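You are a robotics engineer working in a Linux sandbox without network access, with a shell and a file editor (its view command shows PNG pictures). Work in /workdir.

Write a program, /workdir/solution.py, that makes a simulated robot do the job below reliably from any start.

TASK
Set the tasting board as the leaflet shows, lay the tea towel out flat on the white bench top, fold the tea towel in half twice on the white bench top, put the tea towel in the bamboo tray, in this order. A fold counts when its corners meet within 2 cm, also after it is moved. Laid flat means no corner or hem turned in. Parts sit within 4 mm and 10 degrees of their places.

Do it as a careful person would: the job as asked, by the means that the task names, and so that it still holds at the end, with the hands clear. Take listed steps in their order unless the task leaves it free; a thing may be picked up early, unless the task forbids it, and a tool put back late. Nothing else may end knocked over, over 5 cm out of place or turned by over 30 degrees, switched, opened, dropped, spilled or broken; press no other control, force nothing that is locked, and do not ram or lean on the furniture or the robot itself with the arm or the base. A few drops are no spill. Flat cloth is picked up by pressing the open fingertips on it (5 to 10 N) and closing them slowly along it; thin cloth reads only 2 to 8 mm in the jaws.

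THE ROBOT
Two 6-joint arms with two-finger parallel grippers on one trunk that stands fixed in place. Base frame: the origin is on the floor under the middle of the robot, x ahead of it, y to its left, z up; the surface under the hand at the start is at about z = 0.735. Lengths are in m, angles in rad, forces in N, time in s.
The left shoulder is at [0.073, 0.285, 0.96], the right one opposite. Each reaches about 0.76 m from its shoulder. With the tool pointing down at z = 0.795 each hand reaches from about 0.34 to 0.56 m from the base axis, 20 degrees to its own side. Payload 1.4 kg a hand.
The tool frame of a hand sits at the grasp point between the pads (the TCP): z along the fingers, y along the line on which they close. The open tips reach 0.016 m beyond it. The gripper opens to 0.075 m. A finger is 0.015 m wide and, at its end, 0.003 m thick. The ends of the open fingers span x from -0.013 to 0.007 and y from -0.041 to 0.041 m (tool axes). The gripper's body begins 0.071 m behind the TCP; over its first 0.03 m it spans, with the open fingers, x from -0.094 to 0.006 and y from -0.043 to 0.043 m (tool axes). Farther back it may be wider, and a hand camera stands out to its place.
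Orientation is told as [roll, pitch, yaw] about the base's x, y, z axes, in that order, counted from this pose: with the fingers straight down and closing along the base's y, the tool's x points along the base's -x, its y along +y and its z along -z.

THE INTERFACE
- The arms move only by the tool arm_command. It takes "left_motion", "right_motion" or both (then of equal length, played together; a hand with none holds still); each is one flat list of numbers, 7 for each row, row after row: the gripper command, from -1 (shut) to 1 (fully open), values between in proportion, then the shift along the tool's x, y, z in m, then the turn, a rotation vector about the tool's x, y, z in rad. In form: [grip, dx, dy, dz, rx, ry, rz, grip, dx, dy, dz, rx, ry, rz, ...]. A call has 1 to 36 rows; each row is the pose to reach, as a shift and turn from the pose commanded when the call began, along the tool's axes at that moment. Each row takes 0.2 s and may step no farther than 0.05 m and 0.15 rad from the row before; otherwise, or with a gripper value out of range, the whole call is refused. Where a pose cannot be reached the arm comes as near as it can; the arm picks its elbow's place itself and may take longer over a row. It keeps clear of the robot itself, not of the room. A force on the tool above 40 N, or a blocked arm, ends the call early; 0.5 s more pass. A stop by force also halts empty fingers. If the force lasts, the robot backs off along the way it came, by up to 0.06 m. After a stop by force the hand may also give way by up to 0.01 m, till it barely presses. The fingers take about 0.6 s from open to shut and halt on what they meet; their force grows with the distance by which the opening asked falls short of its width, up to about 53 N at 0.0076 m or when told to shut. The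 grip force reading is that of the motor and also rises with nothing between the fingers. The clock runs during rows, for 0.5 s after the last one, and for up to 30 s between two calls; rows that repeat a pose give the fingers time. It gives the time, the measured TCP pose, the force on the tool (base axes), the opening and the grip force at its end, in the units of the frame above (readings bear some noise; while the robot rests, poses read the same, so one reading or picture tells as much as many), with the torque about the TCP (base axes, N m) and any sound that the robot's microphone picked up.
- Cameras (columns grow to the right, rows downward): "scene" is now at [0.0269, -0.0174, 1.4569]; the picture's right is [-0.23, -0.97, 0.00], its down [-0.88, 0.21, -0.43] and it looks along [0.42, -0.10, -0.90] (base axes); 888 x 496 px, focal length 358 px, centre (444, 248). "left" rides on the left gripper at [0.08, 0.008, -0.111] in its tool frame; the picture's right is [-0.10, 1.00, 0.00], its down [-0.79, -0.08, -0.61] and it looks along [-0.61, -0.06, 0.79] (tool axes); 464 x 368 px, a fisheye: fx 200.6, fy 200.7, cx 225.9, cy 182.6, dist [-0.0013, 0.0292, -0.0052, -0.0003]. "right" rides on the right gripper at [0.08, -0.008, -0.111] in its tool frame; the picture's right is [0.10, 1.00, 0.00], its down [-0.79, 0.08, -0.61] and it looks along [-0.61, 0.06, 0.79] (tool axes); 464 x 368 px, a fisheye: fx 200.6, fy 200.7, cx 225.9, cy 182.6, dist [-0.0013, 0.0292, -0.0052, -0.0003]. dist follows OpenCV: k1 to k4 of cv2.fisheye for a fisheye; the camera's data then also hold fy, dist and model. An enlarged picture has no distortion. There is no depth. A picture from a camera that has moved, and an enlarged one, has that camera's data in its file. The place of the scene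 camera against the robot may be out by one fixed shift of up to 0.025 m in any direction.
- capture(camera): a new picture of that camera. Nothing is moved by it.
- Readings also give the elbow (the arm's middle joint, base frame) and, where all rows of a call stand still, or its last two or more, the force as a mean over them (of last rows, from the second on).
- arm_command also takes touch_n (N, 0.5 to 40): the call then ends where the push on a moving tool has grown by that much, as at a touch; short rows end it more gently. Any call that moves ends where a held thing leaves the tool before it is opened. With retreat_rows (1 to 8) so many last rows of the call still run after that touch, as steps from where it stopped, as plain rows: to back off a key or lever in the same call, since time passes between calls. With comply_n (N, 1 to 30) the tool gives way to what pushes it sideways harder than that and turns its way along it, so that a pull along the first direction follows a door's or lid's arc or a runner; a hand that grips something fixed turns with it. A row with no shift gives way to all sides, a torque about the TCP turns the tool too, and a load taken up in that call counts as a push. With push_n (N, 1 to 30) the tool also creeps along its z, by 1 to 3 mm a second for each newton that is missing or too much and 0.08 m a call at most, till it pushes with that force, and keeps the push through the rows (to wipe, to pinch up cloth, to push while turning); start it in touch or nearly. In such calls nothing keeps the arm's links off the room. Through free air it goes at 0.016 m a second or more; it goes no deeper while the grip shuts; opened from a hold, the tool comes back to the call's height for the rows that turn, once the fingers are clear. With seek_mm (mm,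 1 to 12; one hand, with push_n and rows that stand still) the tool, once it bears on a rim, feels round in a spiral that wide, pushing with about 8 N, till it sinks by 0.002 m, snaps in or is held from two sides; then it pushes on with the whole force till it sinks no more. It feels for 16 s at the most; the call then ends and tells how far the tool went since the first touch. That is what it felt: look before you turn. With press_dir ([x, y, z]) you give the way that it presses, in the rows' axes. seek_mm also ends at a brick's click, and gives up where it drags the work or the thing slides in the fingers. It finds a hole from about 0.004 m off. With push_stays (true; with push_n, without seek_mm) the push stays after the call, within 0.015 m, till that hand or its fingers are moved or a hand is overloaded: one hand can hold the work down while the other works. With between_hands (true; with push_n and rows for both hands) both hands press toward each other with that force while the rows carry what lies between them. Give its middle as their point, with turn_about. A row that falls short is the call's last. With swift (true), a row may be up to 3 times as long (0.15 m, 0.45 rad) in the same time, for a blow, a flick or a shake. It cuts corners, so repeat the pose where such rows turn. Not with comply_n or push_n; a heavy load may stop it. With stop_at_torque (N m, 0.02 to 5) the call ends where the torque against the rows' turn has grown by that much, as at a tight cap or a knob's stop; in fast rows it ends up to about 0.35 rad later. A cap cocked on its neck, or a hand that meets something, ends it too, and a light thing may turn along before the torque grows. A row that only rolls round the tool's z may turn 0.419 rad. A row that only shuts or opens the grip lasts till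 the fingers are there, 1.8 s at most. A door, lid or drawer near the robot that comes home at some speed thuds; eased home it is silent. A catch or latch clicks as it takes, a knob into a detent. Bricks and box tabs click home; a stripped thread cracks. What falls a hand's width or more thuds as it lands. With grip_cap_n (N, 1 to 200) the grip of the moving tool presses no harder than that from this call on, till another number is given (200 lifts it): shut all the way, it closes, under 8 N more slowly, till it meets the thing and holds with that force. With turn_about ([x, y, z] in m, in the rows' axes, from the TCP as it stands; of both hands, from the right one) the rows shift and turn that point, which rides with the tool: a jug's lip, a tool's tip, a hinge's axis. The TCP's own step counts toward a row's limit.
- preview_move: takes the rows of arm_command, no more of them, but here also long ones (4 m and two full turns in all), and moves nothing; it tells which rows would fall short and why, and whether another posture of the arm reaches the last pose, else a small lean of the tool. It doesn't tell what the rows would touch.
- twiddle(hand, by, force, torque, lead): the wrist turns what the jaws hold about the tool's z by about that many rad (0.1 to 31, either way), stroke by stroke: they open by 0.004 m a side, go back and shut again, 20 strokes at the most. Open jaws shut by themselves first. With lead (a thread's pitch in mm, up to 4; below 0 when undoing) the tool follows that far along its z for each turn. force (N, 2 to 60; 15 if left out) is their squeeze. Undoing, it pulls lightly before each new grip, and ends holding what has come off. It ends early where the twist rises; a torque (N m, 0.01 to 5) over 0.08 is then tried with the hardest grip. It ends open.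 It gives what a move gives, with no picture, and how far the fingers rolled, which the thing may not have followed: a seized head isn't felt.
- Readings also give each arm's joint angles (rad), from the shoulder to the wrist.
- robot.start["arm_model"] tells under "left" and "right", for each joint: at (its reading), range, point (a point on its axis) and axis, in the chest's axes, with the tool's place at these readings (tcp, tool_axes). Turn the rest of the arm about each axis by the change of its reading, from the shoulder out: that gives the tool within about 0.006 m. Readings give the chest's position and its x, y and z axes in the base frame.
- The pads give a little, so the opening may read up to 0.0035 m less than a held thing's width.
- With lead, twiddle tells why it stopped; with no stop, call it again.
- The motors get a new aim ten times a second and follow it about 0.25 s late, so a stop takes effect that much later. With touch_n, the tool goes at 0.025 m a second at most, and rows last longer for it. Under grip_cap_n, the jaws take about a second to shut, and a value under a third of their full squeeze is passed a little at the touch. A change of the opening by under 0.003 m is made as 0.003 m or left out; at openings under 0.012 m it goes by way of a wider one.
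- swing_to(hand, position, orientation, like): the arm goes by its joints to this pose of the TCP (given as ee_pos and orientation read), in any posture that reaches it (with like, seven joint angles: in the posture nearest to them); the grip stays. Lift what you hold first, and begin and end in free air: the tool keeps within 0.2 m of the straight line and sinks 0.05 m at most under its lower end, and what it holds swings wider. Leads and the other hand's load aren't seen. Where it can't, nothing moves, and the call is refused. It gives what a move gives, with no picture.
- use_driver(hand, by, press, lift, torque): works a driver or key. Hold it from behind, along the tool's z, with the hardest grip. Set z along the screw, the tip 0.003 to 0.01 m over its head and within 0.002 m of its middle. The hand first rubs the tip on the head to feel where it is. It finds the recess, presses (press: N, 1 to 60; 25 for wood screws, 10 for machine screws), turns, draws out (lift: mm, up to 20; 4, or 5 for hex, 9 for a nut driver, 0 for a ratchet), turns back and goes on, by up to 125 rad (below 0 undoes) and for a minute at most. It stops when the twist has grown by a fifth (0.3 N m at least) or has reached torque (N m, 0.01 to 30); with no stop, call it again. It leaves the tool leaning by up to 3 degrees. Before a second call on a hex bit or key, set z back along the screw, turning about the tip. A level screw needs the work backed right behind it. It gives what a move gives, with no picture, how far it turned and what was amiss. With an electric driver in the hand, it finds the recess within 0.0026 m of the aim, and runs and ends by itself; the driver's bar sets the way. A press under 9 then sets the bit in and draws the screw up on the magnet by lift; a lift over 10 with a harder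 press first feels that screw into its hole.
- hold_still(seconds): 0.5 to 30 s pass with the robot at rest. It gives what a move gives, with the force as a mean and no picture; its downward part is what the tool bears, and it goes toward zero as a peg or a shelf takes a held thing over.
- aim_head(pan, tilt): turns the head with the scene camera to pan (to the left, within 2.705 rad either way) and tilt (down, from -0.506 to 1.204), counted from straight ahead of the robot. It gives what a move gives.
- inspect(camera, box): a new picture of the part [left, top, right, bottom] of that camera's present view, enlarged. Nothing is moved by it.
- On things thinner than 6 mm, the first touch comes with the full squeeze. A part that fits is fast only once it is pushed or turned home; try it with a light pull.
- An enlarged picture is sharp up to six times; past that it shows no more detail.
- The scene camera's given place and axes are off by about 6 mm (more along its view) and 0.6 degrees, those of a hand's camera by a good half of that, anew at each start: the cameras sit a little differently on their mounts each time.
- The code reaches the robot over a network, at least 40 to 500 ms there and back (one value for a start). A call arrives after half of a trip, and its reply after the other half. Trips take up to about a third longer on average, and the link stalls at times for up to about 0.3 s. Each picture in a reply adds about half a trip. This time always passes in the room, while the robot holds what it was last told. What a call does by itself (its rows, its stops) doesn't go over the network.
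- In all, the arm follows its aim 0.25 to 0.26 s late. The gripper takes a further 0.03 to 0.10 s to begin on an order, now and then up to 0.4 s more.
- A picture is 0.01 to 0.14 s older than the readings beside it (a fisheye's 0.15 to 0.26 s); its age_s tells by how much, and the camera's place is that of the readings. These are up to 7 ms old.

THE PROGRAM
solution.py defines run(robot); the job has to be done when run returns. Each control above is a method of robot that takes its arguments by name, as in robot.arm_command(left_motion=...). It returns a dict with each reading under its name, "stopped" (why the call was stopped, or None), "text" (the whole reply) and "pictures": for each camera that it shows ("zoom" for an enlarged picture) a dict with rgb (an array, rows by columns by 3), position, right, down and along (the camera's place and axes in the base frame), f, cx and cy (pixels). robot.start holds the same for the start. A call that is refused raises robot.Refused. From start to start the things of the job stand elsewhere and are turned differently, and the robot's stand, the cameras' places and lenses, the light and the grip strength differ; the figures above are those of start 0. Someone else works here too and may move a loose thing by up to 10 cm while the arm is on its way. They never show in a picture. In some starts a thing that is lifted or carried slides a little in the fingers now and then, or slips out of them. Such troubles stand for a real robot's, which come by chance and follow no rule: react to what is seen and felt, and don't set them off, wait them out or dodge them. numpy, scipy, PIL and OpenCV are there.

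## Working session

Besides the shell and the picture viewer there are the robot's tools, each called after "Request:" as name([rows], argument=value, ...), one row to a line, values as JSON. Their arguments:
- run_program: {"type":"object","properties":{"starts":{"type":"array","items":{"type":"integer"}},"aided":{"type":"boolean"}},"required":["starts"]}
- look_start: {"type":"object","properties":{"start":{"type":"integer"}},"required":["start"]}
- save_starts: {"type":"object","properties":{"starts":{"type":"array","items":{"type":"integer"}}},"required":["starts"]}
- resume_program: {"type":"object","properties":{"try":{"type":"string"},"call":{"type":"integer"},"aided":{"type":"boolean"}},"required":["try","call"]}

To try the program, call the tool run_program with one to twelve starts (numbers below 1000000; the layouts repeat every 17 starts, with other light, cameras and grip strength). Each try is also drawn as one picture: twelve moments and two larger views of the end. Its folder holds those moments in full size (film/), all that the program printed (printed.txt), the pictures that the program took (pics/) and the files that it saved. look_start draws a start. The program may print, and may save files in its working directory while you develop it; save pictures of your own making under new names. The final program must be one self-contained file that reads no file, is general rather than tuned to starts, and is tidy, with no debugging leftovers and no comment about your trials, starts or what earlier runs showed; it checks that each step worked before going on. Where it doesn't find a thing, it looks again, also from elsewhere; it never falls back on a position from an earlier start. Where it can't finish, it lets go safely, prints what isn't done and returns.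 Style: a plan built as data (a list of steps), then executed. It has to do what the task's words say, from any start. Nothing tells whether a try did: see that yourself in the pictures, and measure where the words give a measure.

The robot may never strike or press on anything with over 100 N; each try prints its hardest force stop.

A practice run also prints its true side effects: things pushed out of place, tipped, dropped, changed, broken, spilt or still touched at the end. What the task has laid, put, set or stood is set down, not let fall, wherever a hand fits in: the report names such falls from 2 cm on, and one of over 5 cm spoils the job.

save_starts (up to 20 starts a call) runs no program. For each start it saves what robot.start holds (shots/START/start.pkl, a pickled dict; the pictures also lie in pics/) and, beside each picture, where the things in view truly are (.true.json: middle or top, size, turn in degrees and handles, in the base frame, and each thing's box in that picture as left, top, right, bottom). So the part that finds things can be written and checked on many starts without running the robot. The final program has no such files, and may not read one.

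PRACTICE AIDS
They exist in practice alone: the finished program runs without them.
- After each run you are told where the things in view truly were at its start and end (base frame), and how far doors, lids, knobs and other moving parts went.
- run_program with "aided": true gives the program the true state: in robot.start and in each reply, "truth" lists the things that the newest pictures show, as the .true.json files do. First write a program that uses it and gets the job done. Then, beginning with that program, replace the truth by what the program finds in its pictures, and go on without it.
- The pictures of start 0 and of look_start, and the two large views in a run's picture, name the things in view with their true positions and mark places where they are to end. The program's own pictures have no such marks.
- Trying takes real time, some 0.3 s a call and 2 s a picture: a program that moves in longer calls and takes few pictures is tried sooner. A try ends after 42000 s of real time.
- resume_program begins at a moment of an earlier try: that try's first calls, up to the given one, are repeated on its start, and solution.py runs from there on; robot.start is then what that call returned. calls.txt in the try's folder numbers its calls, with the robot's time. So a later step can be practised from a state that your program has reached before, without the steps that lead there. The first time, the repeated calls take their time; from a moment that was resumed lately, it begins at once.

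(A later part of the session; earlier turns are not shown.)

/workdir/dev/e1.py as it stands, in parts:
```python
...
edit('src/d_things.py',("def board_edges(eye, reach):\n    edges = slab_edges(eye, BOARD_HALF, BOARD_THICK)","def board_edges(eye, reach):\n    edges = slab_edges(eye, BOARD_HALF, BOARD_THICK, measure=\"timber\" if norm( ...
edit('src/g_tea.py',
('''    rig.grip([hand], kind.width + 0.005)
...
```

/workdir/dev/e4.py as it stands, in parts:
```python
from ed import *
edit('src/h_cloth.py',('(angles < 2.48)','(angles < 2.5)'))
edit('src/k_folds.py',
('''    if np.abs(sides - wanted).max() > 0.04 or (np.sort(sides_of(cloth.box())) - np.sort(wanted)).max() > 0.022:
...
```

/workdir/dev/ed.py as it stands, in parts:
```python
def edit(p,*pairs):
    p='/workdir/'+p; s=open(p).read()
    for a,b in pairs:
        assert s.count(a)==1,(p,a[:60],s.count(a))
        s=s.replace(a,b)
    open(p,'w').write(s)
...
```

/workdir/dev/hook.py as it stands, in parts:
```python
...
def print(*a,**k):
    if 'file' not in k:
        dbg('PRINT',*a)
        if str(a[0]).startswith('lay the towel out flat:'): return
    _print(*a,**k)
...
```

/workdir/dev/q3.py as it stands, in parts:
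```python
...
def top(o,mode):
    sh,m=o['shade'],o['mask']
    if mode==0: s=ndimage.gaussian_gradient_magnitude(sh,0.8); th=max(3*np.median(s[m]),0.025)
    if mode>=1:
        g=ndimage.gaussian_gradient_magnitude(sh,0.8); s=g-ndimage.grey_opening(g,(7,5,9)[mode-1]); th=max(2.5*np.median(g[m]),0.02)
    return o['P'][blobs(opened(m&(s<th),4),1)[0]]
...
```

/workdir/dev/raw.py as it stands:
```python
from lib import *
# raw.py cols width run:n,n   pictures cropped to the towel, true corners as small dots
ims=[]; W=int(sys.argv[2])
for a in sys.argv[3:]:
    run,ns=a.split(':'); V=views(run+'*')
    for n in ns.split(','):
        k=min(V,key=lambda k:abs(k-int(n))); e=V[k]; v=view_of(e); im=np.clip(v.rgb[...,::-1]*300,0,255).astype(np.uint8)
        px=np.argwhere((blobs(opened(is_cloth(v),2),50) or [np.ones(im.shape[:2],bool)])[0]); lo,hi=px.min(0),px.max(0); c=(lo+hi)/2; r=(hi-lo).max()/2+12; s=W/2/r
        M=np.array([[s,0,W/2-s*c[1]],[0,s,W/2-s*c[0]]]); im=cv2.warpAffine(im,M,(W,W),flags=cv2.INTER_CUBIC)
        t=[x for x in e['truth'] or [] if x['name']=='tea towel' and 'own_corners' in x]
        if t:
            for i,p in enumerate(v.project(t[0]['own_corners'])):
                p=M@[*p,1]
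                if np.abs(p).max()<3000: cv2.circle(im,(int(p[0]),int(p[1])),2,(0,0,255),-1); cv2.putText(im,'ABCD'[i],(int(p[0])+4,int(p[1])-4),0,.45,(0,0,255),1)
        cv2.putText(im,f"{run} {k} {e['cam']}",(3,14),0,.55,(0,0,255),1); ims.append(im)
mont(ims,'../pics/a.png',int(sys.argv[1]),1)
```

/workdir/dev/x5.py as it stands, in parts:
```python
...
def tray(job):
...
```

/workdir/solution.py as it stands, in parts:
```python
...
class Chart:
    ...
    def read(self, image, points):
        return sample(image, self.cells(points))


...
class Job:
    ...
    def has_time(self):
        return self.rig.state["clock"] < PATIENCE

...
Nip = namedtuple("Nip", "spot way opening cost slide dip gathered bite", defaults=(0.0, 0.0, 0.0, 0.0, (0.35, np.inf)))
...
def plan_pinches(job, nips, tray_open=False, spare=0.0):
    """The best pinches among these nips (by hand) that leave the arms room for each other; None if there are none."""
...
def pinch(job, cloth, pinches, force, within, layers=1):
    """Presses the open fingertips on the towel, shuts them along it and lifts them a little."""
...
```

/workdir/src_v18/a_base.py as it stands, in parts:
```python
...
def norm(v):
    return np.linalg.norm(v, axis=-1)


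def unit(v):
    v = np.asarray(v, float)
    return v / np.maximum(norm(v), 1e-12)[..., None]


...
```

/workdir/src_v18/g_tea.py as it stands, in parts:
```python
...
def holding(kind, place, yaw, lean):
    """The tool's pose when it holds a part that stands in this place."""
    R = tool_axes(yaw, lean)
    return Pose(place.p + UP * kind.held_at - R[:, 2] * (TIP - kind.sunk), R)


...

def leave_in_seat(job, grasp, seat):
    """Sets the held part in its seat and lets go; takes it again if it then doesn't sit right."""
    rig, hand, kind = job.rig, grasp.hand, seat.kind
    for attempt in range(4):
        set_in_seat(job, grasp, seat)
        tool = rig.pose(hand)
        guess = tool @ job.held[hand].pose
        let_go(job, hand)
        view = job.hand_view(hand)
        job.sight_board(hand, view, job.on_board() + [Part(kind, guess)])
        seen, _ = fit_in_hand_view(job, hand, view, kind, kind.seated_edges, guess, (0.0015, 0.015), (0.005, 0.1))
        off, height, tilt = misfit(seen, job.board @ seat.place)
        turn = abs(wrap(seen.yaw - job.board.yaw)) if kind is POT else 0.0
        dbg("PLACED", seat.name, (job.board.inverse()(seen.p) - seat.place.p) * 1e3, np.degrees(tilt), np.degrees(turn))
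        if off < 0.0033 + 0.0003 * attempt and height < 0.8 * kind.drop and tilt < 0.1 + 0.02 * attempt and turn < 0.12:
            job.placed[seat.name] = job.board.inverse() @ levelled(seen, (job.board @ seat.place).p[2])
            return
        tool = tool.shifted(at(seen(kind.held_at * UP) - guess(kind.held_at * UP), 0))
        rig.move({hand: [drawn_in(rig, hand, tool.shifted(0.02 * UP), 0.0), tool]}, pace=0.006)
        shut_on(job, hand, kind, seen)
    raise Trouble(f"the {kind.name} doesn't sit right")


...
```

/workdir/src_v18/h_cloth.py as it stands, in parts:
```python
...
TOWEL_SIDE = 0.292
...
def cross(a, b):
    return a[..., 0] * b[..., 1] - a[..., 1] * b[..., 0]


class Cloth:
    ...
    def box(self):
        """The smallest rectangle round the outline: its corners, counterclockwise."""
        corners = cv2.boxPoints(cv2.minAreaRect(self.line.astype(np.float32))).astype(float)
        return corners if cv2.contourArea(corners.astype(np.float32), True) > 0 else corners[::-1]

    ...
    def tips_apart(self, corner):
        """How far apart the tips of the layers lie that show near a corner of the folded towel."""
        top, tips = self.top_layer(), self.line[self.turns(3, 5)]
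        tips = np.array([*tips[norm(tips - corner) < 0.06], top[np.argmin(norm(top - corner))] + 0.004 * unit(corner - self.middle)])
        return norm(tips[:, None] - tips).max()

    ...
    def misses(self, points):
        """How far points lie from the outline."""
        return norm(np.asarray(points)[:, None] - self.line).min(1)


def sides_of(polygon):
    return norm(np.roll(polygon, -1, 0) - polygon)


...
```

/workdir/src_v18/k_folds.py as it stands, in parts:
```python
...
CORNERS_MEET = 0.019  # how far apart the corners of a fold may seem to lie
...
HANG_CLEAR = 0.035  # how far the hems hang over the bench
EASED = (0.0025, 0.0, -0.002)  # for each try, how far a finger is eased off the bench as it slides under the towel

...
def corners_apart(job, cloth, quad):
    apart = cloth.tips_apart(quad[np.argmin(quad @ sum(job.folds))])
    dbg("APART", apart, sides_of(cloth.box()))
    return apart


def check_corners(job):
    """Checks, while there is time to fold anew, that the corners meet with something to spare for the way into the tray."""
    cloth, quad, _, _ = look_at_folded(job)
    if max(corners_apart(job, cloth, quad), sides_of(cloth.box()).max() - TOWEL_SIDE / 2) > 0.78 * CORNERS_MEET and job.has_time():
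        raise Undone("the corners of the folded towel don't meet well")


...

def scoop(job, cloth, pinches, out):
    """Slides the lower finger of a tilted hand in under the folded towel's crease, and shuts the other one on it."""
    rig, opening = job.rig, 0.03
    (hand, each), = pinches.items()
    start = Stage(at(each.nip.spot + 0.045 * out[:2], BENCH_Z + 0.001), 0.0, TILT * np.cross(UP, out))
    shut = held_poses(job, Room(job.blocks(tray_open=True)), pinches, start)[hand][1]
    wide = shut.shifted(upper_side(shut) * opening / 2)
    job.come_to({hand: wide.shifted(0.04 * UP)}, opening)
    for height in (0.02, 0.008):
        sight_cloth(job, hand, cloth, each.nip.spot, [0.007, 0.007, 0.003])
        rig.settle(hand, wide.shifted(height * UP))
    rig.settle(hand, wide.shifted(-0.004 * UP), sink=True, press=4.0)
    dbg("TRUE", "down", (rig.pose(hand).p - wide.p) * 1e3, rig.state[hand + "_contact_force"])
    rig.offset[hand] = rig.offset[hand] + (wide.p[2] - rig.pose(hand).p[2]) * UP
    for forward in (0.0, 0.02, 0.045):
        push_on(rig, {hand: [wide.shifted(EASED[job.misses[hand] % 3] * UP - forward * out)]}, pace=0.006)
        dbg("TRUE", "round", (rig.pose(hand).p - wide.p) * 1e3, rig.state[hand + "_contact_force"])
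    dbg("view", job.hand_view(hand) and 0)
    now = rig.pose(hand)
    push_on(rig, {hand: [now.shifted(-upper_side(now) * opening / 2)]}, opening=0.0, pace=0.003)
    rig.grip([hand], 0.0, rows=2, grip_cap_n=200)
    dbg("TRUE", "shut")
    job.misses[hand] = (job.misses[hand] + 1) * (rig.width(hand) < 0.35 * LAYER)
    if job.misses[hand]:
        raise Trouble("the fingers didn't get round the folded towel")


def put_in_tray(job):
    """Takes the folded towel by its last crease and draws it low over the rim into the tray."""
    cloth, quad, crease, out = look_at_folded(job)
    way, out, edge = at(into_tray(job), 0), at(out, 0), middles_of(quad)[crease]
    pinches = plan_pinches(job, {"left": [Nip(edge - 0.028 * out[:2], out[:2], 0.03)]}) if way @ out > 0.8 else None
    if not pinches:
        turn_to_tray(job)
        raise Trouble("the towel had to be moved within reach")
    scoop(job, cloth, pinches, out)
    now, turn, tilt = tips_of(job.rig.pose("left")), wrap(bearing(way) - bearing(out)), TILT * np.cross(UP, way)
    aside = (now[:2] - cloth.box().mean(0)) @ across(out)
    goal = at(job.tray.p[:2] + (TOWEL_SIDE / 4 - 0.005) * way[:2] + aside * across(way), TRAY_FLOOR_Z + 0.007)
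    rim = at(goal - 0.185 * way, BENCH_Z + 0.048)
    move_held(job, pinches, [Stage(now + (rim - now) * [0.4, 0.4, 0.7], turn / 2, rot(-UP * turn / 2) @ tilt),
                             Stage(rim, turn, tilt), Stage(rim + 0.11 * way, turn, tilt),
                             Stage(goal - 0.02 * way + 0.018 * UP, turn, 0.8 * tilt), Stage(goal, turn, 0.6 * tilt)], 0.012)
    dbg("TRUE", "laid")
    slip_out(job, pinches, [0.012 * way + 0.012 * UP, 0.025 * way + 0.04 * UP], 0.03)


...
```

```bash
cd /workdir/dev; cat > q4.py <<'E'
from q3 import *
def est2(o,R,hull=None):
    line=o['line']; back,ahead=(unit(np.roll(line,j,0)-line) for j in(3,-3))
    ang=np.arctan2(cross(ahead,back),np.sum(ahead*back,1))%(2*np.pi)
    ok=(ang==ndimage.minimum_filter1d(ang,5,mode='wrap'))&(ang<2.5)&(norm(line-o['q'][0])<R)
    T=list(line[ok]); t=top(o,0); T.append(t[np.argmin(norm(t-o['q'][0]))]+0.004*unit(o['q'][0]-o['mid']))
    T=np.array(T); return norm(T[:,None]-T).max()*1e3
for o in sorted(D,key=lambda o:o['d']):
    e=[round(est2(o,R)) for R in(0.06,0.05,0.045,0.04)]
    if len(set(e))>1: print(o['j'],round(o['d']),e)
E
python3 q4.py; python3 raw.py 4 420 064_start244:1893,657 064_start243:1368 072_start266:1832 072_start270:2634 072_start271:1531 064_start241:811 064_start248:1092 >/dev/null
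```

```text
('081_start277', 1864, 'T') 11 [52, 11, 11, 11]
('081_start274', 1749, 'B') 39 [61, 56, 40, 40]
('064_start244', 1318, 'T') 41 [41, 41, 35, 25]
```

View /workdir/pics/a.png

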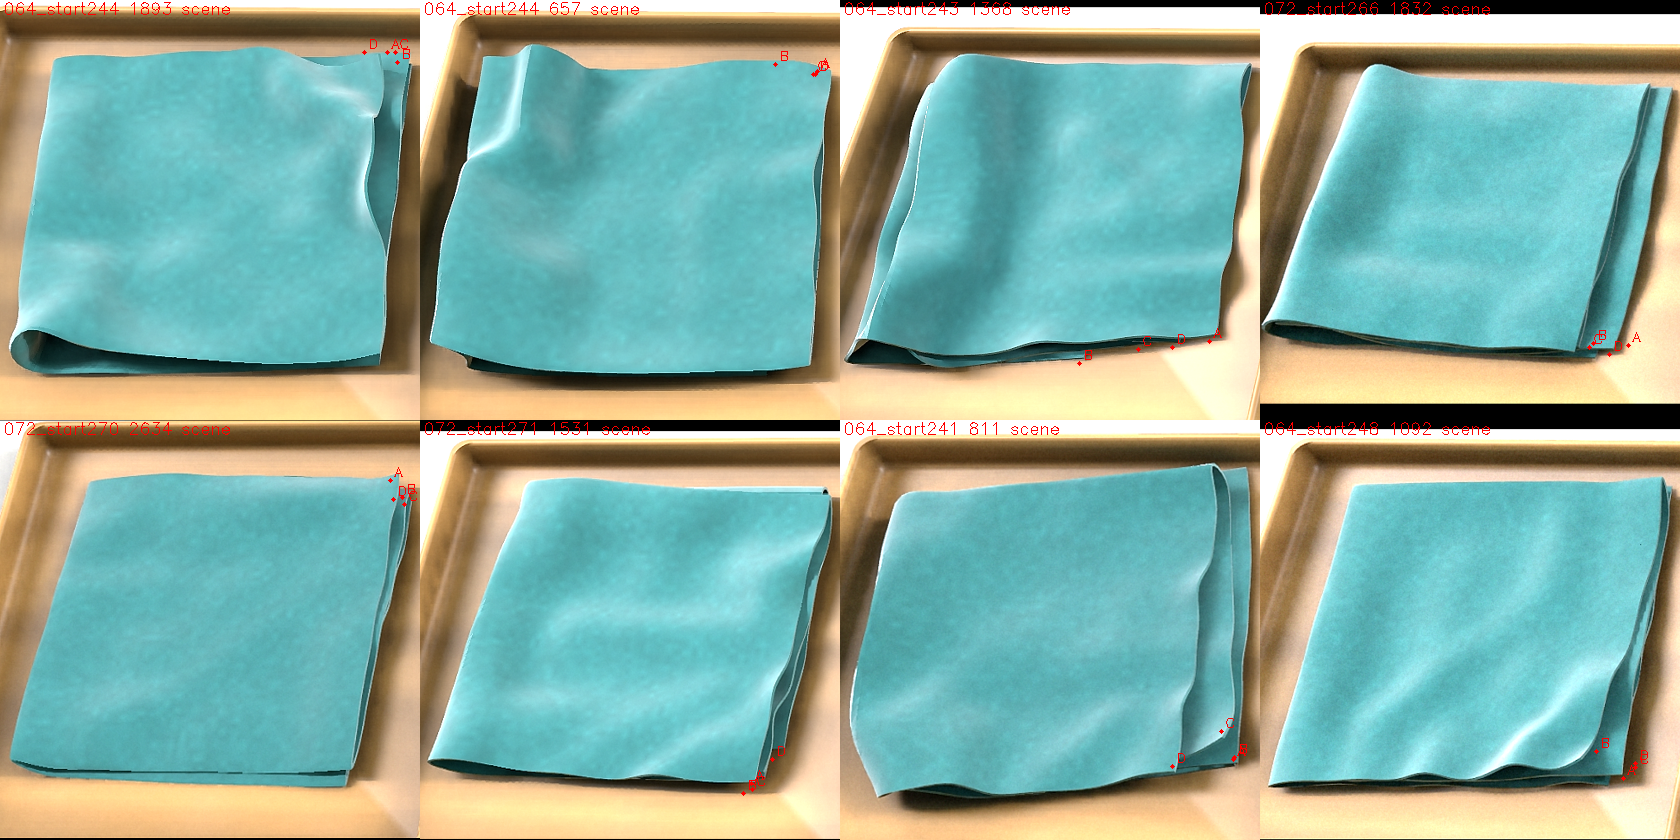

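```bash
cd /workdir/dev; cat > e6.py <<'E'
from ed import edit
edit('src/h_cloth.py',
('''        tips = np.array([*tips[norm(tips - corner) < 0.06], top[np.argmin(norm(top - corner))] + 0.004 * unit(corner - self.middle)])
        return norm(tips[:, None] - tips).max()''',
'''        topmost = top[np.argmin(norm(top - corner))] + 0.004 * unit(corner - self.middle)
        tips = np.array([*tips[norm(tips - corner) < 0.045], topmost])
        return max(norm(tips[:, None] - tips).max(), 0.8 * self.misses([corner])[0])'''))
edit('src/k_folds.py',
('''    if max(corners_apart(job, cloth, quad), sides_of(cloth.box()).max() - TOWEL_SIDE / 2) > 0.78 * CORNERS_MEET and job.has_time():''',
'''    if corners_apart(job, cloth, quad) > 0.85 * CORNERS_MEET and job.has_time():'''),
('''EASED = (0.0025, 0.0, -0.002)  # for each try, how far a finger is eased off the bench as it slides under the towel''',
'''EASED = (0.0025, 0.0)  # for each try, how far a finger is eased off the bench as it slides under the towel'''),
('''EASED[job.misses[hand] % 3]''','''EASED[job.misses[hand]]'''),
('''    """Takes the folded towel by its last crease and draws it low over the rim into the tray."""
''','''    """Takes the folded towel by its last crease and draws it low over the rim into the tray.

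    Where a finger doesn't get under the crease, the other one pins the towel while it gathers the crease up."""
'''),
('''    pinches = plan_pinches(job, {"left": [Nip(edge - 0.028 * out[:2], out[:2], 0.03)]}) if way @ out > 0.8 else None
''','''    if job.misses["left"] < len(EASED):
        nip, depth = Nip(edge - 0.028 * out[:2], out[:2], 0.03), 0.005
    else:
        nip, depth = Nip(edge - 0.004 * out[:2], out[:2], 0.036, slide=0.018, dip=0.1), 0.016
    pinches = plan_pinches(job, {"left": [nip]}) if way @ out > 0.8 else None
'''),
('''    scoop(job, cloth, pinches, out)
    now,''','''    if nip.slide:
        pinch(job, cloth, pinches, 7.0, 0.003, 4)
    else:
        scoop(job, cloth, pinches, out)
    now,'''),
('''(TOWEL_SIDE / 4 - 0.005) * way[:2]''','''(TOWEL_SIDE / 4 - depth) * way[:2]'''))
edit('src/g_tea.py',
('''    leave_in_seat(job, grasp, seat)


def check_board''','''    job.failed.append((grasp.hand, holding(seat.kind, goal, grasp.put, grasp.lean)))
    leave_in_seat(job, grasp, seat)
    job.failed.pop()


def check_board'''))
E
python3 e6.py; cat mock.py; python3 build.py final; cd ..; python3 - <<'E'
import ast,re
src=open('solution.py').read(); t=ast.parse(src)
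names=[n.name for n in ast.walk(t) if isinstance(n,(ast.FunctionDef,ast.ClassDef))]+[x.id for n in t.body if isinstance(n,ast.Assign) for tg in n.targets for x in ast.walk(tg) if isinstance(x,ast.Name)]
print('unused',[n for n in names if len(re.findall(r'\b'+n+r'\b',src))<2])
for f in ast.walk(t):
    if isinstance(f,ast.FunctionDef):
        st={x.id for x in ast.walk(f) if isinstance(x,ast.Name) and isinstance(x.ctx,ast.Store)}|{a.arg for a in f.args.args}; ld={x.id for x in ast.walk(f) if isinstance(x,ast.Name) and isinstance(x.ctx,ast.Load)}
        u=st-ld-{'_','self'}
        if u: print(f.name,u)
L=src.splitlines(); print(len(L),[(w,sum(len(l)>w for l in L)) for w in(120,130,135,140)]); print([l for l in L if re.search('dbg|trial|start [0-9]|_tb|earlier run',l)])
E
head -20 solution.py
```

```text
"""kinematic dry run of the towel steps on synthetic towels"""
import lib
from t16 import *
import json,time
exec(open('x2.py').read().split('class TimeUp')[0]); lib.V=V
exec(open('mockbot.py').read())
if __name__=='__main__':
    lib.dbg=lambda *a:None
    heap=synth(np.array([[0.36,-0.1],[0.5,-0.12],[0.53,0.02],[0.47,0.13],[0.35,0.1]]))
    for s in [int(a) for a in sys.argv[1:]]:
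        rb,job=setup(s%17)
        if s%17==14: job.leaflet=None
        job.park(); job.place=P=choose_place(job); print(s,P.p[:2].round(2),end=' ')
        h=TOWEL_SIDE/2; rect=lambda x0,x1,y0,y1:P(lifted([[x0,y0],[x1,y0],[x1,y1],[x0,y1]],0))[:,:2]
        def lay(c): job.park(); lay_out(job,c,choose_corners(job,c,0.048,0),INSET)
        def over(c,f=turn_over,d=INSET):
            job.park(); p=hem_pinches(job,c,c.square(P.yaw))
            if not p[0]: raise Trouble('no hem')
            f(job,c,*p)
        def strokes(c,near):
            sq=c.square(P.yaw,near); out=''
            for g in c.gaps(sq):
                if flaw(g)>1: job.park(); out+='y' if stroke(job,c,sq,g) else 'N'
            if 'N' in out: raise Trouble(out)
        def shake(c,cr,l): job.park(); job.creases=[(np.array(w),1) for w in cr]; shake_out(job,c,l)
        if os.environ.get('HEAP'):
            trial('heap',rb,lay,heap); trial('shake',rb,shake,heap,[],2); w=into_tray(job)
            for e in (1,-1):
                trial('shT',rb,shake,synth(job.tray.p[:2]+SQUARE@np.array([w,across(w)])*h/2),[w,e*across(w)],8)
                trial('shP',rb,shake,synth(rect(-h/2,h/2,-h/2,h/2)),[[-1,0],[0,e]],2)
        rb.verbose=len(sys.argv)==2; trial('over',rb,over,synth(rect(-h,h,-h,h))); trial('hemlay',rb,over,synth(rect(-h,h,-h,h)),lay_out,0.024); cl=P.p[0]-0.26-h
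        flat=synth(rect(-h,h,-h,h)); ir=lib.iron; N=[0]
        def ironed(job,c,g,l=1):
            r=rb.rows; ir(job,c,g,l); N[0]+=rb.rows-r>40
        lib.iron=ironed
        for k in range(4): job.park(); trial('i%d'%k,rb,ironed,job,flat,flat.gaps(flat.square(P.yaw))[k])
        print('n',N[0],end=' '); N[0]=0
        L={'c':flat}; pl=choose_lay; sl=slide_towel
        def laid(w): way=L['way']; g=L['p'][-1].point+way*0.02; u=across(way[:2]); return synth(np.array([g[:2]-b*way[:2]+e*w*u for b,e in ((0,-1),(0,1),(h,1),(h,-1))]))
        def spy(job,fold,p,w,way,turn,goals): L['p']=pl(job,fold,p,w,way,turn,goals); L['way']=way; L['pin']=p; L['c']=laid(w/2); return L['p']
        lib.choose_lay=spy
        def spy2(job,c,l,turn,goal):
            f=job.folds[-1]; sl(job,c,l,turn,goal); t=wrap(bearing(job.folds[-1])-bearing(f)); sh=t/turn if abs(turn)>1e-3 else 1; print('s%.1f'%t,end=' ')
            L['c']=synth(c.middle+sh*(goal-c.middle)+(lifted(c.box()-c.middle,0)@rot(UP*t).T)[:,:2])
        lib.slide_towel=spy2
        lib.look_at_towel=lambda job,l=1:(job.park(),L['c'])[1]
        def show(): print(L['p'][-1].point[:2].round(2),*['%.2f'%x for x,_ in held_poses(job,rb.room,L['pin'],L['p'][-1]).values()],end=' ')
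        if rb.verbose: lib.dbg=lambda *a:a[0] in('slide','crease pinches','lengthwise') and print('\n',*a)
        job.curled_end=(1,-1)[s//17%2]
        for sg in(1,-1):
            L['c']=synth(P(lifted(SQUARE*h@np.array([[1,0.02*sg],[0.02*sg,1]]),0))[:,:2]); trial('sq',rb,pull_square,job); print(int(rb.rows>40),end=' ')
        L['c']=flat; trial('f1',rb,fold_once,job)
        if job.folds:
            show(); trial('iron',rb,iron_corners,job); print(N[0],end=' '); trial('turn',rb,turn_lengthwise,job); trial('f2',rb,fold_again,job)
        if len(job.folds)==2:
            show(); trial('iron',rb,iron_corners,job); print(N[0],end=' '); trial('turn',rb,turn_to_tray,job); trial('tray',rb,put_in_tray,job)
        lib.choose_lay=pl; lib.slide_towel=sl; lib.iron=ir; print()
3033 lines
unused ['__matmul__', '__call__']
tray_edges {'reach'}
cup_edges {'eye', 'reach'}
lid_edges {'reach'}
set_in_seat {'tilt'}
3033 [(120, 72), (130, 11), (135, 2), (140, 1)]
['        trials = ({hand: holding_at(job, room, hand, middle + side / 2 * at(edge, 0), rot(-UP * share * toe[hand]) @ axes[hand])[1]', '        for poses in trials:', '        for hand, pose in max(tried, key=lambda trial: trial[0])[1].items():']
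"""Sets the tasting board, then spreads, folds and puts away the tea towel."""
import contextlib
import itertools
import math
import re
from collections import namedtuple

import cv2
import numpy as np
from scipy import ndimage
from scipy.optimize import minimize
from scipy.spatial.transform import Rotation

# ---------------------------------------------------------------- geometry

UP = np.array([0.0, 0.0, 1.0])
TOOL_DOWN = np.diag([-1.0, 1.0, -1.0])
BENCH_Z = 0.735
```

```bash
cd /workdir; grep -n '.\{126,\}' src/*.py | grep -v "dbg(" ; cat dev/build.py; cat src/b_arm.py | sed -n 60,304p
```

```text
src/b_arm.py:223:            short = {hand: (int(row), float(by), float(angle or 0)) for hand, row, by, angle in FALLS_SHORT.findall(reply["text"])}
src/b_arm.py:225:            failure = reply["stopped"] or next((f"the {hand} hand's way is out of reach" for hand, (_, by, angle) in short.items()
src/d_things.py:64:    tube([(28, 39.5, 3.2), (39.7, 41, 3.2), (46, 37, 3.2), (47.8, 29, 3.2), (46, 23, 3.2), (41.6, 20.3, 3.2), (30, 19, 3.2)]),
src/g_tea.py:34:        cost = 0.5 * lean ** 2 + 0.15 * max(lean, -4 * lean) + 0.3 * askew ** 2 + 0.03 * abs(wrap(place.yaw + turn - facing_out(hand, tool.p)))
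src/h_cloth.py:61:        return self.middle if self.depth_at(self.middle) > depth else self.inset(self.middle, min(depth, 0.9 * self.depth.max()))
src/h_cloth.py:82:        return [max((self.corner_at(index, *legs) for legs in itertools.permutations((30, 30, 12), 2)), key=lambda c: c.trust)
src/i_hands.py:63:            gap = min(gap, job.rig.gap({hand: when_shut(each.nip, each.tool) for hand, each in pinches.items()}, HOLDING_BALLS))
src/i_hands.py:257:        sweep(rig, {hand: 1.2 * slide for hand, slide in slides.items()}, max(each.nip.opening for each in pinches.values()), 8)
src/i_hands.py:307:    push_on(rig, {hand: [rig.pose(hand).shifted(at(slide, 0))] for hand, slide in slides.items()}, opening=opening, pace=0.008)
src/i_hands.py:362:    return [upright(at(middle + moved * shift, 0), turned * SLIP * turn) @ tool.shifted(at(-middle, 0)) for moved, turned in shares]
src/j_towel.py:57:            nips.append(Nip(outer + opening / 2 * inward, -inward, opening, 0.9 * abs(angle - np.pi / 4), opening / 2, CORNER_DIP))
src/j_towel.py:102:    nips += [Nip(cloth.core(0.04), heading(angle), opening, 1.5, opening / 2, CORNER_DIP) for angle in np.arange(4) * np.pi / 4]
src/j_towel.py:130:        trials = ({hand: holding_at(job, room, hand, middle + side / 2 * at(edge, 0), rot(-UP * share * toe[hand]) @ axes[hand])[1]
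src/j_towel.py:149:        step = side_by_side(job, [point], spin @ at(apart * unit(edge), 0), {hand: spin @ pinches[hand].tool.R for hand in SIDES})
src/j_towel.py:181:        ways = side_by_side(job, [at(goal - back * way, BENCH_Z + rise) for back, rise in steps], apart * job.place.R[:, 1], axes)
src/j_towel.py:212:        nips = {hand: [Nip(spot + (reach[hand] - by) * side * hem, out, HEM_OPENING, 15 * (by - INSET), HEM_OPENING / 2, HEM_DIP)
src/j_towel.py:256:    pin = [Nip(gap.point - 0.26 * gap.way + aside * hem, heading(bearing(hem) + angle), FULL_OPENING, 0.2 * abs(angle) + 4 * abs(aside))
src/j_towel.py:257:           for aside in np.arange(-3, 4) * 0.03 for angle in (-0.6, 0.0, 0.6) if abs((gap.point - cloth.middle) @ hem + aside) < 0.1]
src/j_towel.py:280:    corners = {number: gap.cut for number, gap in enumerate(gaps[:4]) if gap.cut > 0.0085 + leeway / 4 or gap.size > 0.02 + leeway}
src/j_towel.py:361:    nips = {hand: [Nip(tip - inset * way, heading(bearing(way) + angle), HEM_OPENING, 10 * inset + 0.2 * abs(math.cos(angle)))
src/k_folds.py:27:    points = {hand: stage.point + spin @ at(each.nip.spot - middle, 0) + (widest - each.nip.opening) / 2 * rot(1.7 * stage.tilt) @ UP
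src/k_folds.py:29:    return {hand: holding_at(job, room, hand, points[hand], rot(stage.tilt) @ spin @ each.tool.R) for hand, each in pinches.items()}
src/k_folds.py:54:        return 30 * (max(0.035 - solid.distance(border).min(), 0) + max(0.03 + beyond_edge(job.bench, BENCH_HALF, border).max(), 0))
src/k_folds.py:76:    move_held(job, pinches, [Stage(top + share * (first.point - top), share * first.turn, level) for share in (0.33, 0.66, 1.0)])
src/k_folds.py:105:    fold_by_crease(job, cloth, fold, pinches, choose_lay(job, fold, pinches, TOWEL_SIDE / fold.layers, way, turn, goals), way)
src/z_plan.py:23:            stand_on_bench(job, hand, upright(min(spots, key=lambda p: norm(p - now.p), default=at(now.p, BENCH_Z)), now.yaw))
"""build.py [final | extra.py ...]: joins src/ into solution.py"""
import sys,glob,re
src='\n\n'.join(open(f).read() for f in sorted(glob.glob('/workdir/src/*.py')))
if sys.argv[1:]==['final']:
    src=re.sub(r'(?m)^ *(else:\n *)?dbg\(.*\n(?= *\S|\n)',lambda m:'',src) if False else src
    src=re.sub(r'(?m)^( *)else:\n\1    dbg\(.*\n(?!\1    )','',src)
    src=re.sub(r'(?m)^ *dbg\(.*\n','',src)
else:
    src+='\n\n'+open('/workdir/dev/hook.py').read()+''.join('\n\n'+open(f).read() for f in sys.argv[1:])
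compile(src,'solution.py','exec')
open('/workdir/solution.py','w').write(src); print(len(src.splitlines()),'lines')

import ast as _ast, collections as _c
_t=_ast.parse(''.join(open(f).read()+'\n' for f in sorted(__import__('glob').glob('/workdir/src/*.py'))))
_n=[x.name for x in _t.body if isinstance(x,(_ast.FunctionDef,_ast.ClassDef))]+[t.id for x in _t.body if isinstance(x,_ast.Assign) for T in x.targets for t in _ast.walk(T) if isinstance(t,_ast.Name)]
_d=[k for k,v in _c.Counter(_n).items() if v>1]
assert not _d,('DUPLICATE NAMES',_d)
                       [0.02, 0.3 * s, 1.543], [0.02, 0.3 * s, 1.543], [0.064, 0.1336 * s, 1.543]])
    axes = np.array([[0, 0, -s], [0, 1, 0], [0, 1, 0], [0, 1, 0], [-s, 0, 0], [0, 1, 0]])
    R = np.array([[1, 0, 0], [0, 0, -s], [0, s, 0]])
    for j in range(6):
        turn = rot(axes[j] * q[j])
        points[j + 1:] = (points[j + 1:] - points[j]) @ turn.T + points[j]
        axes[j + 1:] = axes[j + 1:] @ turn.T
        R = turn @ R
    return Pose(points[6], R), points[:6], axes


def wrist_axes(hand, pose):
    """The directions about which the wrist's three joints turn the tool."""
    z = pose.R[:, 2]
    pitch = at(across(heading(bearing(pose([-0.044, 0, -0.1664]) - shoulder(hand)))), 0)
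    return np.array([pitch, unit(np.cross(pitch, z)), z])


def wind_up(hand, q, force):
    """The joints' extra lead that makes the tool press with this force."""
    tool, points, axes = arm_at(hand, q)
    return np.cross(axes, tool.p - points) @ force / JOINT_STIFFNESS


def rows_between(a, b, pace, turn):
    return max(1, math.ceil(norm(b.p - a.p) / pace), math.ceil(norm(rotvec(a.R.T @ b.R)) / turn))


class Stopped(Trouble):
    """The robot ended a move early."""


class Rig:
    """The robot, with moves that make up for the friction in its soft joints and for its readings' errors.

    Poses are as the scene camera has the room; readings and aims are as the robot has them."""

    def __init__(self, robot):
        self.robot = robot
        self.state = dict(robot.start)
        self.aim = {hand: self.reading(hand) for hand in SIDES}
        self.opening = {hand: self.width(hand) for hand in SIDES}
        self.drag = {hand: np.zeros(6) for hand in SIDES}
        self.offset = {hand: np.zeros(3) for hand in SIDES}
        self.twist = {hand: np.zeros(3) for hand in SIDES}
        self.friction = {hand: JOINT_DRAG for hand in SIDES}
        self.unsure = set()  # the hands whose aims the robot may have changed
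        self.camera_shift = {camera: np.zeros(3) for camera in ("scene", *SIDES)}

    def call(self, tool, **arguments):
        try:
            reply = getattr(self.robot, tool)(**arguments)
        except self.robot.Refused as refusal:
            raise Trouble(f"{tool} was refused: {refusal}") from None
        self.state.update(reply)
        return reply

    def reading(self, hand):
        turn = Rotation.from_euler("xyz", self.state[hand + "_orientation"]).as_matrix()
        return Pose(np.array(self.state[hand + "_ee_pos"], float), turn @ TOOL_DOWN)

    def wrist_error(self, hand, reading):
        return rot(self.twist[hand] @ wrist_axes(hand, reading))

    def pose(self, hand):
        reading = self.reading(hand)
        return Pose(reading.p + self.offset[hand], self.wrist_error(hand, reading) @ reading.R)

    def as_read(self, hand, pose):
        reading = pose
        for _ in range(2):
            reading = Pose(pose.p - self.offset[hand], self.wrist_error(hand, reading).T @ pose.R)
        return reading

    def slack(self, hand, pose):
        pose = self.as_read(hand, pose)
        return min(slack(hand, pose), (body_gap(hand, pose) - 0.012) / 0.015)

    def gap(self, poses, balls):
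        """The room that the arms leave each other in these poses, truly and as the robot has them."""
        return min(arms_gap(poses, balls), arms_gap({hand: self.as_read(hand, poses[hand]) for hand in SIDES}, balls))

    def can_go(self, routes):
        """Whether the robot would take the hands through these poses together."""
        legs, motions = max(map(len, routes.values())), {}
        for hand, way in routes.items():
            poses = [way[min(leg, len(way) - 1)] for leg in np.unique(np.linspace(0, legs - 1, 36).round().astype(int))]
            turn, rows = np.zeros(3), []
            for step in (self.aim[hand].inverse() @ self.as_read(hand, pose) for pose in poses):
                short = rotvec(step.R)
                turn = min(short, short - 2 * np.pi * unit(short), key=lambda each: norm(each - turn))
                rows += [0.0, *step.p, *turn]
            motions[hand + "_motion"] = floats(rows)
        try:
            text = self.robot.preview_move(**motions)["text"]
            dbg("PREVIEW", text[:300] if "fall short" in text else "ok")
            return "fall short" not in text
        except self.robot.Refused:
            return True

    def width(self, hand):
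        return self.state[hand + "_gripper_width"]

    def elbow_up(self, hand):
        """Whether the arm stands in the posture that the moves here reckon with."""
        angles = np.delete(self.state[hand + "_joint angles"], 2)
        return np.abs(angles - joints_for(hand, self.reading(hand))).max() < 0.15

    def lead(self, hand):
        return joints_for(hand, self.aim[hand]) - joints_for(hand, self.reading(hand))

    def view(self, camera, picture, white=None):
        view = View(picture, white, self.camera_shift[camera])
        if camera in SIDES:
            view.pose = self.pose(camera) @ self.reading(camera).inverse() @ view.pose
        return view

    def look(self, camera):
        if camera in SIDES:
            self.call("hold_still", seconds=0.5)
        return self.view(camera, self.call("capture", camera=camera)["pictures"][camera])

    def zoom(self, camera, view, points):
        reply = self.call("inspect", camera=camera, box=view.box_round(points))
        return self.view(camera, reply["pictures"]["zoom"], view.white)

    def shift_camera(self, camera, views, by):
        """Corrects a camera's given place, for these views and from now on."""
        self.camera_shift[camera] = self.camera_shift[camera] + views[0].pose.R.T @ by
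        for view in views:
            view.pose = view.pose.shifted(by)

    def register(self, hand, views, seen, known):
        """Corrects a hand's pose and its camera's views so that a thing seen by it is where it is known to be."""
        change = known @ seen.inverse()
        tool, reading = change @ self.pose(hand), self.reading(hand)
        self.offset[hand] = tool.p - reading.p
        self.twist[hand] = np.linalg.solve(wrist_axes(hand, reading).T, rotvec(tool.R @ reading.R.T))
        for view in views:
            view.pose = change @ view.pose

    def swing(self, hand, pose):
        pose = self.as_read(hand, pose)
        angles = Rotation.from_matrix(pose.R @ TOOL_DOWN).as_euler("xyz")
        like = np.insert(joints_for(hand, pose), 2, 0.0)
        reply = self.call("swing_to", hand=hand, position=floats(pose.p), orientation=floats(angles), like=floats(like))
        self.aim[hand] = self.reading(hand) if reply["stopped"] else pose
        self.drag[hand] = np.clip(self.lead(hand), -JOINT_DRAG, JOINT_DRAG)
        if reply["stopped"]:
            raise Stopped(reply["stopped"])
        self.unsure.discard(hand)

    def play(self, rows, **options):
        """Sends rows of (aim, opening) to one hand or both; goes on past a row that the robot misses by a little."""
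        shortfalls = 0
        while any(rows.values()):
            motions = {}
            for hand in rows:
                steps = [(self.aim[hand].inverse() @ aim, opening) for aim, opening in rows[hand][:36]]
                motions[hand + "_motion"] = floats(
                    v for step, opening in steps
                    for v in (np.clip(2 * opening / FULL_OPENING - 1, -1, 1), *step.p, *rotvec(step.R)))
            reply = self.call("arm_command", **motions, **options)
            short = {hand: (int(row), float(by), float(angle or 0)) for hand, row, by, angle in FALLS_SHORT.findall(reply["text"])}
            count, shortfalls = min([len(steps)] + [row for row, _, _ in short.values()]), shortfalls + bool(short)
            failure = reply["stopped"] or next((f"the {hand} hand's way is out of reach" for hand, (_, by, angle) in short.items()
                                                if by > 0.012 or angle > 0.12 or shortfalls > 8), None)
            for hand in rows:
                before = rows[hand][count - 2][0] if count > 1 else self.aim[hand]
                aim, self.opening[hand] = rows[hand][count - 1]
                if hand in short:
                    aim = aim.toward(before, min(short[hand][1] / max(norm(aim.p - before.p), 1e-4), 1.0))
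                self.aim[hand] = self.reading(hand) if failure else aim
            if failure or short:
                self.unsure.update(rows)
            if failure:
                raise Stopped(failure)
            rows = self.spaced({hand: each[count:] for hand, each in rows.items()}, options.get("swift", False))

    def move(self, routes, opening=None, pace=0.03, turn=0.11, press=0.0, then_press=0.0):
        """Takes hands from where they are through poses; they may press down all the way, or at its end.

        The pace, in m a row, may be given for each leg."""
        legs = range(max(map(len, routes.values())))
        paces = np.broadcast_to(pace, len(legs))
        routes = {hand: [self.reading(hand)] + [self.as_read(hand, way[min(leg, len(way) - 1)]) for leg in legs]
                  for hand, way in routes.items()}
        counts = [max(rows_between(*way[leg:leg + 2], paces[leg], turn) for way in routes.values()) for leg in legs]
        rows = {}
        for hand, way in routes.items():
            poses = [way[leg].toward(way[leg + 1], (k + 1) / counts[leg]) for leg in legs for k in range(counts[leg])]
            q, drag, aims = joints_for(hand, way[0]), self.drag[hand], []
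            for pose in poses:
                last, q = q, joints_for(hand, pose)
                drag = np.clip(drag + 8 * (q - last), -JOINT_DRAG, JOINT_DRAG)
                aims.append(self.ahead(hand, pose, drag + wind_up(hand, q, -press * UP) if press else drag))
            if then_press:
                aims.append(self.ahead(hand, poses[-1], drag + wind_up(hand, q, -then_press * UP)))
            self.drag[hand] = drag
            goal = self.opening[hand] if opening is None else opening
            rows[hand] = list(zip(aims, np.linspace(self.opening[hand], goal, len(aims) + 1)[1:]))
        swift = bool(paces.max() > 0.05)
        self.play(self.spaced(rows, swift), **({"swift": True} if swift else {}))

    @staticmethod
    def ahead(hand, pose, lead):
        """The aim that lies ahead of a pose by these joint angles."""
        q = joints_for(hand, pose)
        return arm_at(hand, q + lead)[0] @ (arm_at(hand, q)[0].inverse() @ pose)

    def spaced(self, rows, swift=False):
        """The rows, with more put in where a step would be too long."""
        result, last = {hand: [] for hand in rows}, {hand: self.aim[hand] for hand in rows}
        longest = np.array([0.049, 0.148]) * (3 if swift else 1)
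        for row in zip(*rows.values()):
            count = max(rows_between(last[hand], aim, *longest) for hand, (aim, _) in zip(rows, row))
            for hand, (aim, opening) in zip(rows, row):
                result[hand] += [(last[hand].toward(aim, (k + 1) / count), opening) for k in range(count)]
                last[hand] = aim
        return result

    def settle(self, hand, pose, sink=False, press=0.0):
        """Backs a hand off and brings it down onto a pose close by; with sink, it only goes on down, and may press.

        Each joint turns the same way every time, so that its friction and play repeat."""
        pose = self.as_read(hand, pose)
        rise = joints_for(hand, pose.shifted(0.007 * UP)) - joints_for(hand, pose)
        way = np.where(rise < -1e-5, -1.0, 1.0)
        lead, back = -way * self.friction[hand], rise + 0.006 * way
        if sink:
            aims = [self.ahead(hand, self.reading(hand).toward(pose, share), lead) for share in (0.25, 0.5, 0.75, 1)]
            if press:
                aims.append(self.ahead(hand, pose, lead + wind_up(hand, joints_for(hand, pose), -press * UP)))
        else:
            leads = [back + 1.5 * way * JOINT_DRAG] * 2 + [lead + share * back for share in (1, 0.6, 0.3, 0)]
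            aims = [self.ahead(hand, pose, each) for each in leads]
        self.play(self.spaced({hand: [(aim, self.opening[hand]) for aim in aims]}))
        self.drag[hand] = -way * JOINT_DRAG
        if not sink:
            felt = np.clip(-way * self.lead(hand), -0.03, 0.045)
            self.friction[hand] = 0.35 * self.friction[hand] + 0.65 * felt

    def grip(self, hands, opening, rows=1, **options):
        self.play({hand: [(self.aim[hand], w) for w in np.linspace(self.opening[hand], opening, rows + 1)[1:]]
                   for hand in hands}, **options)
```

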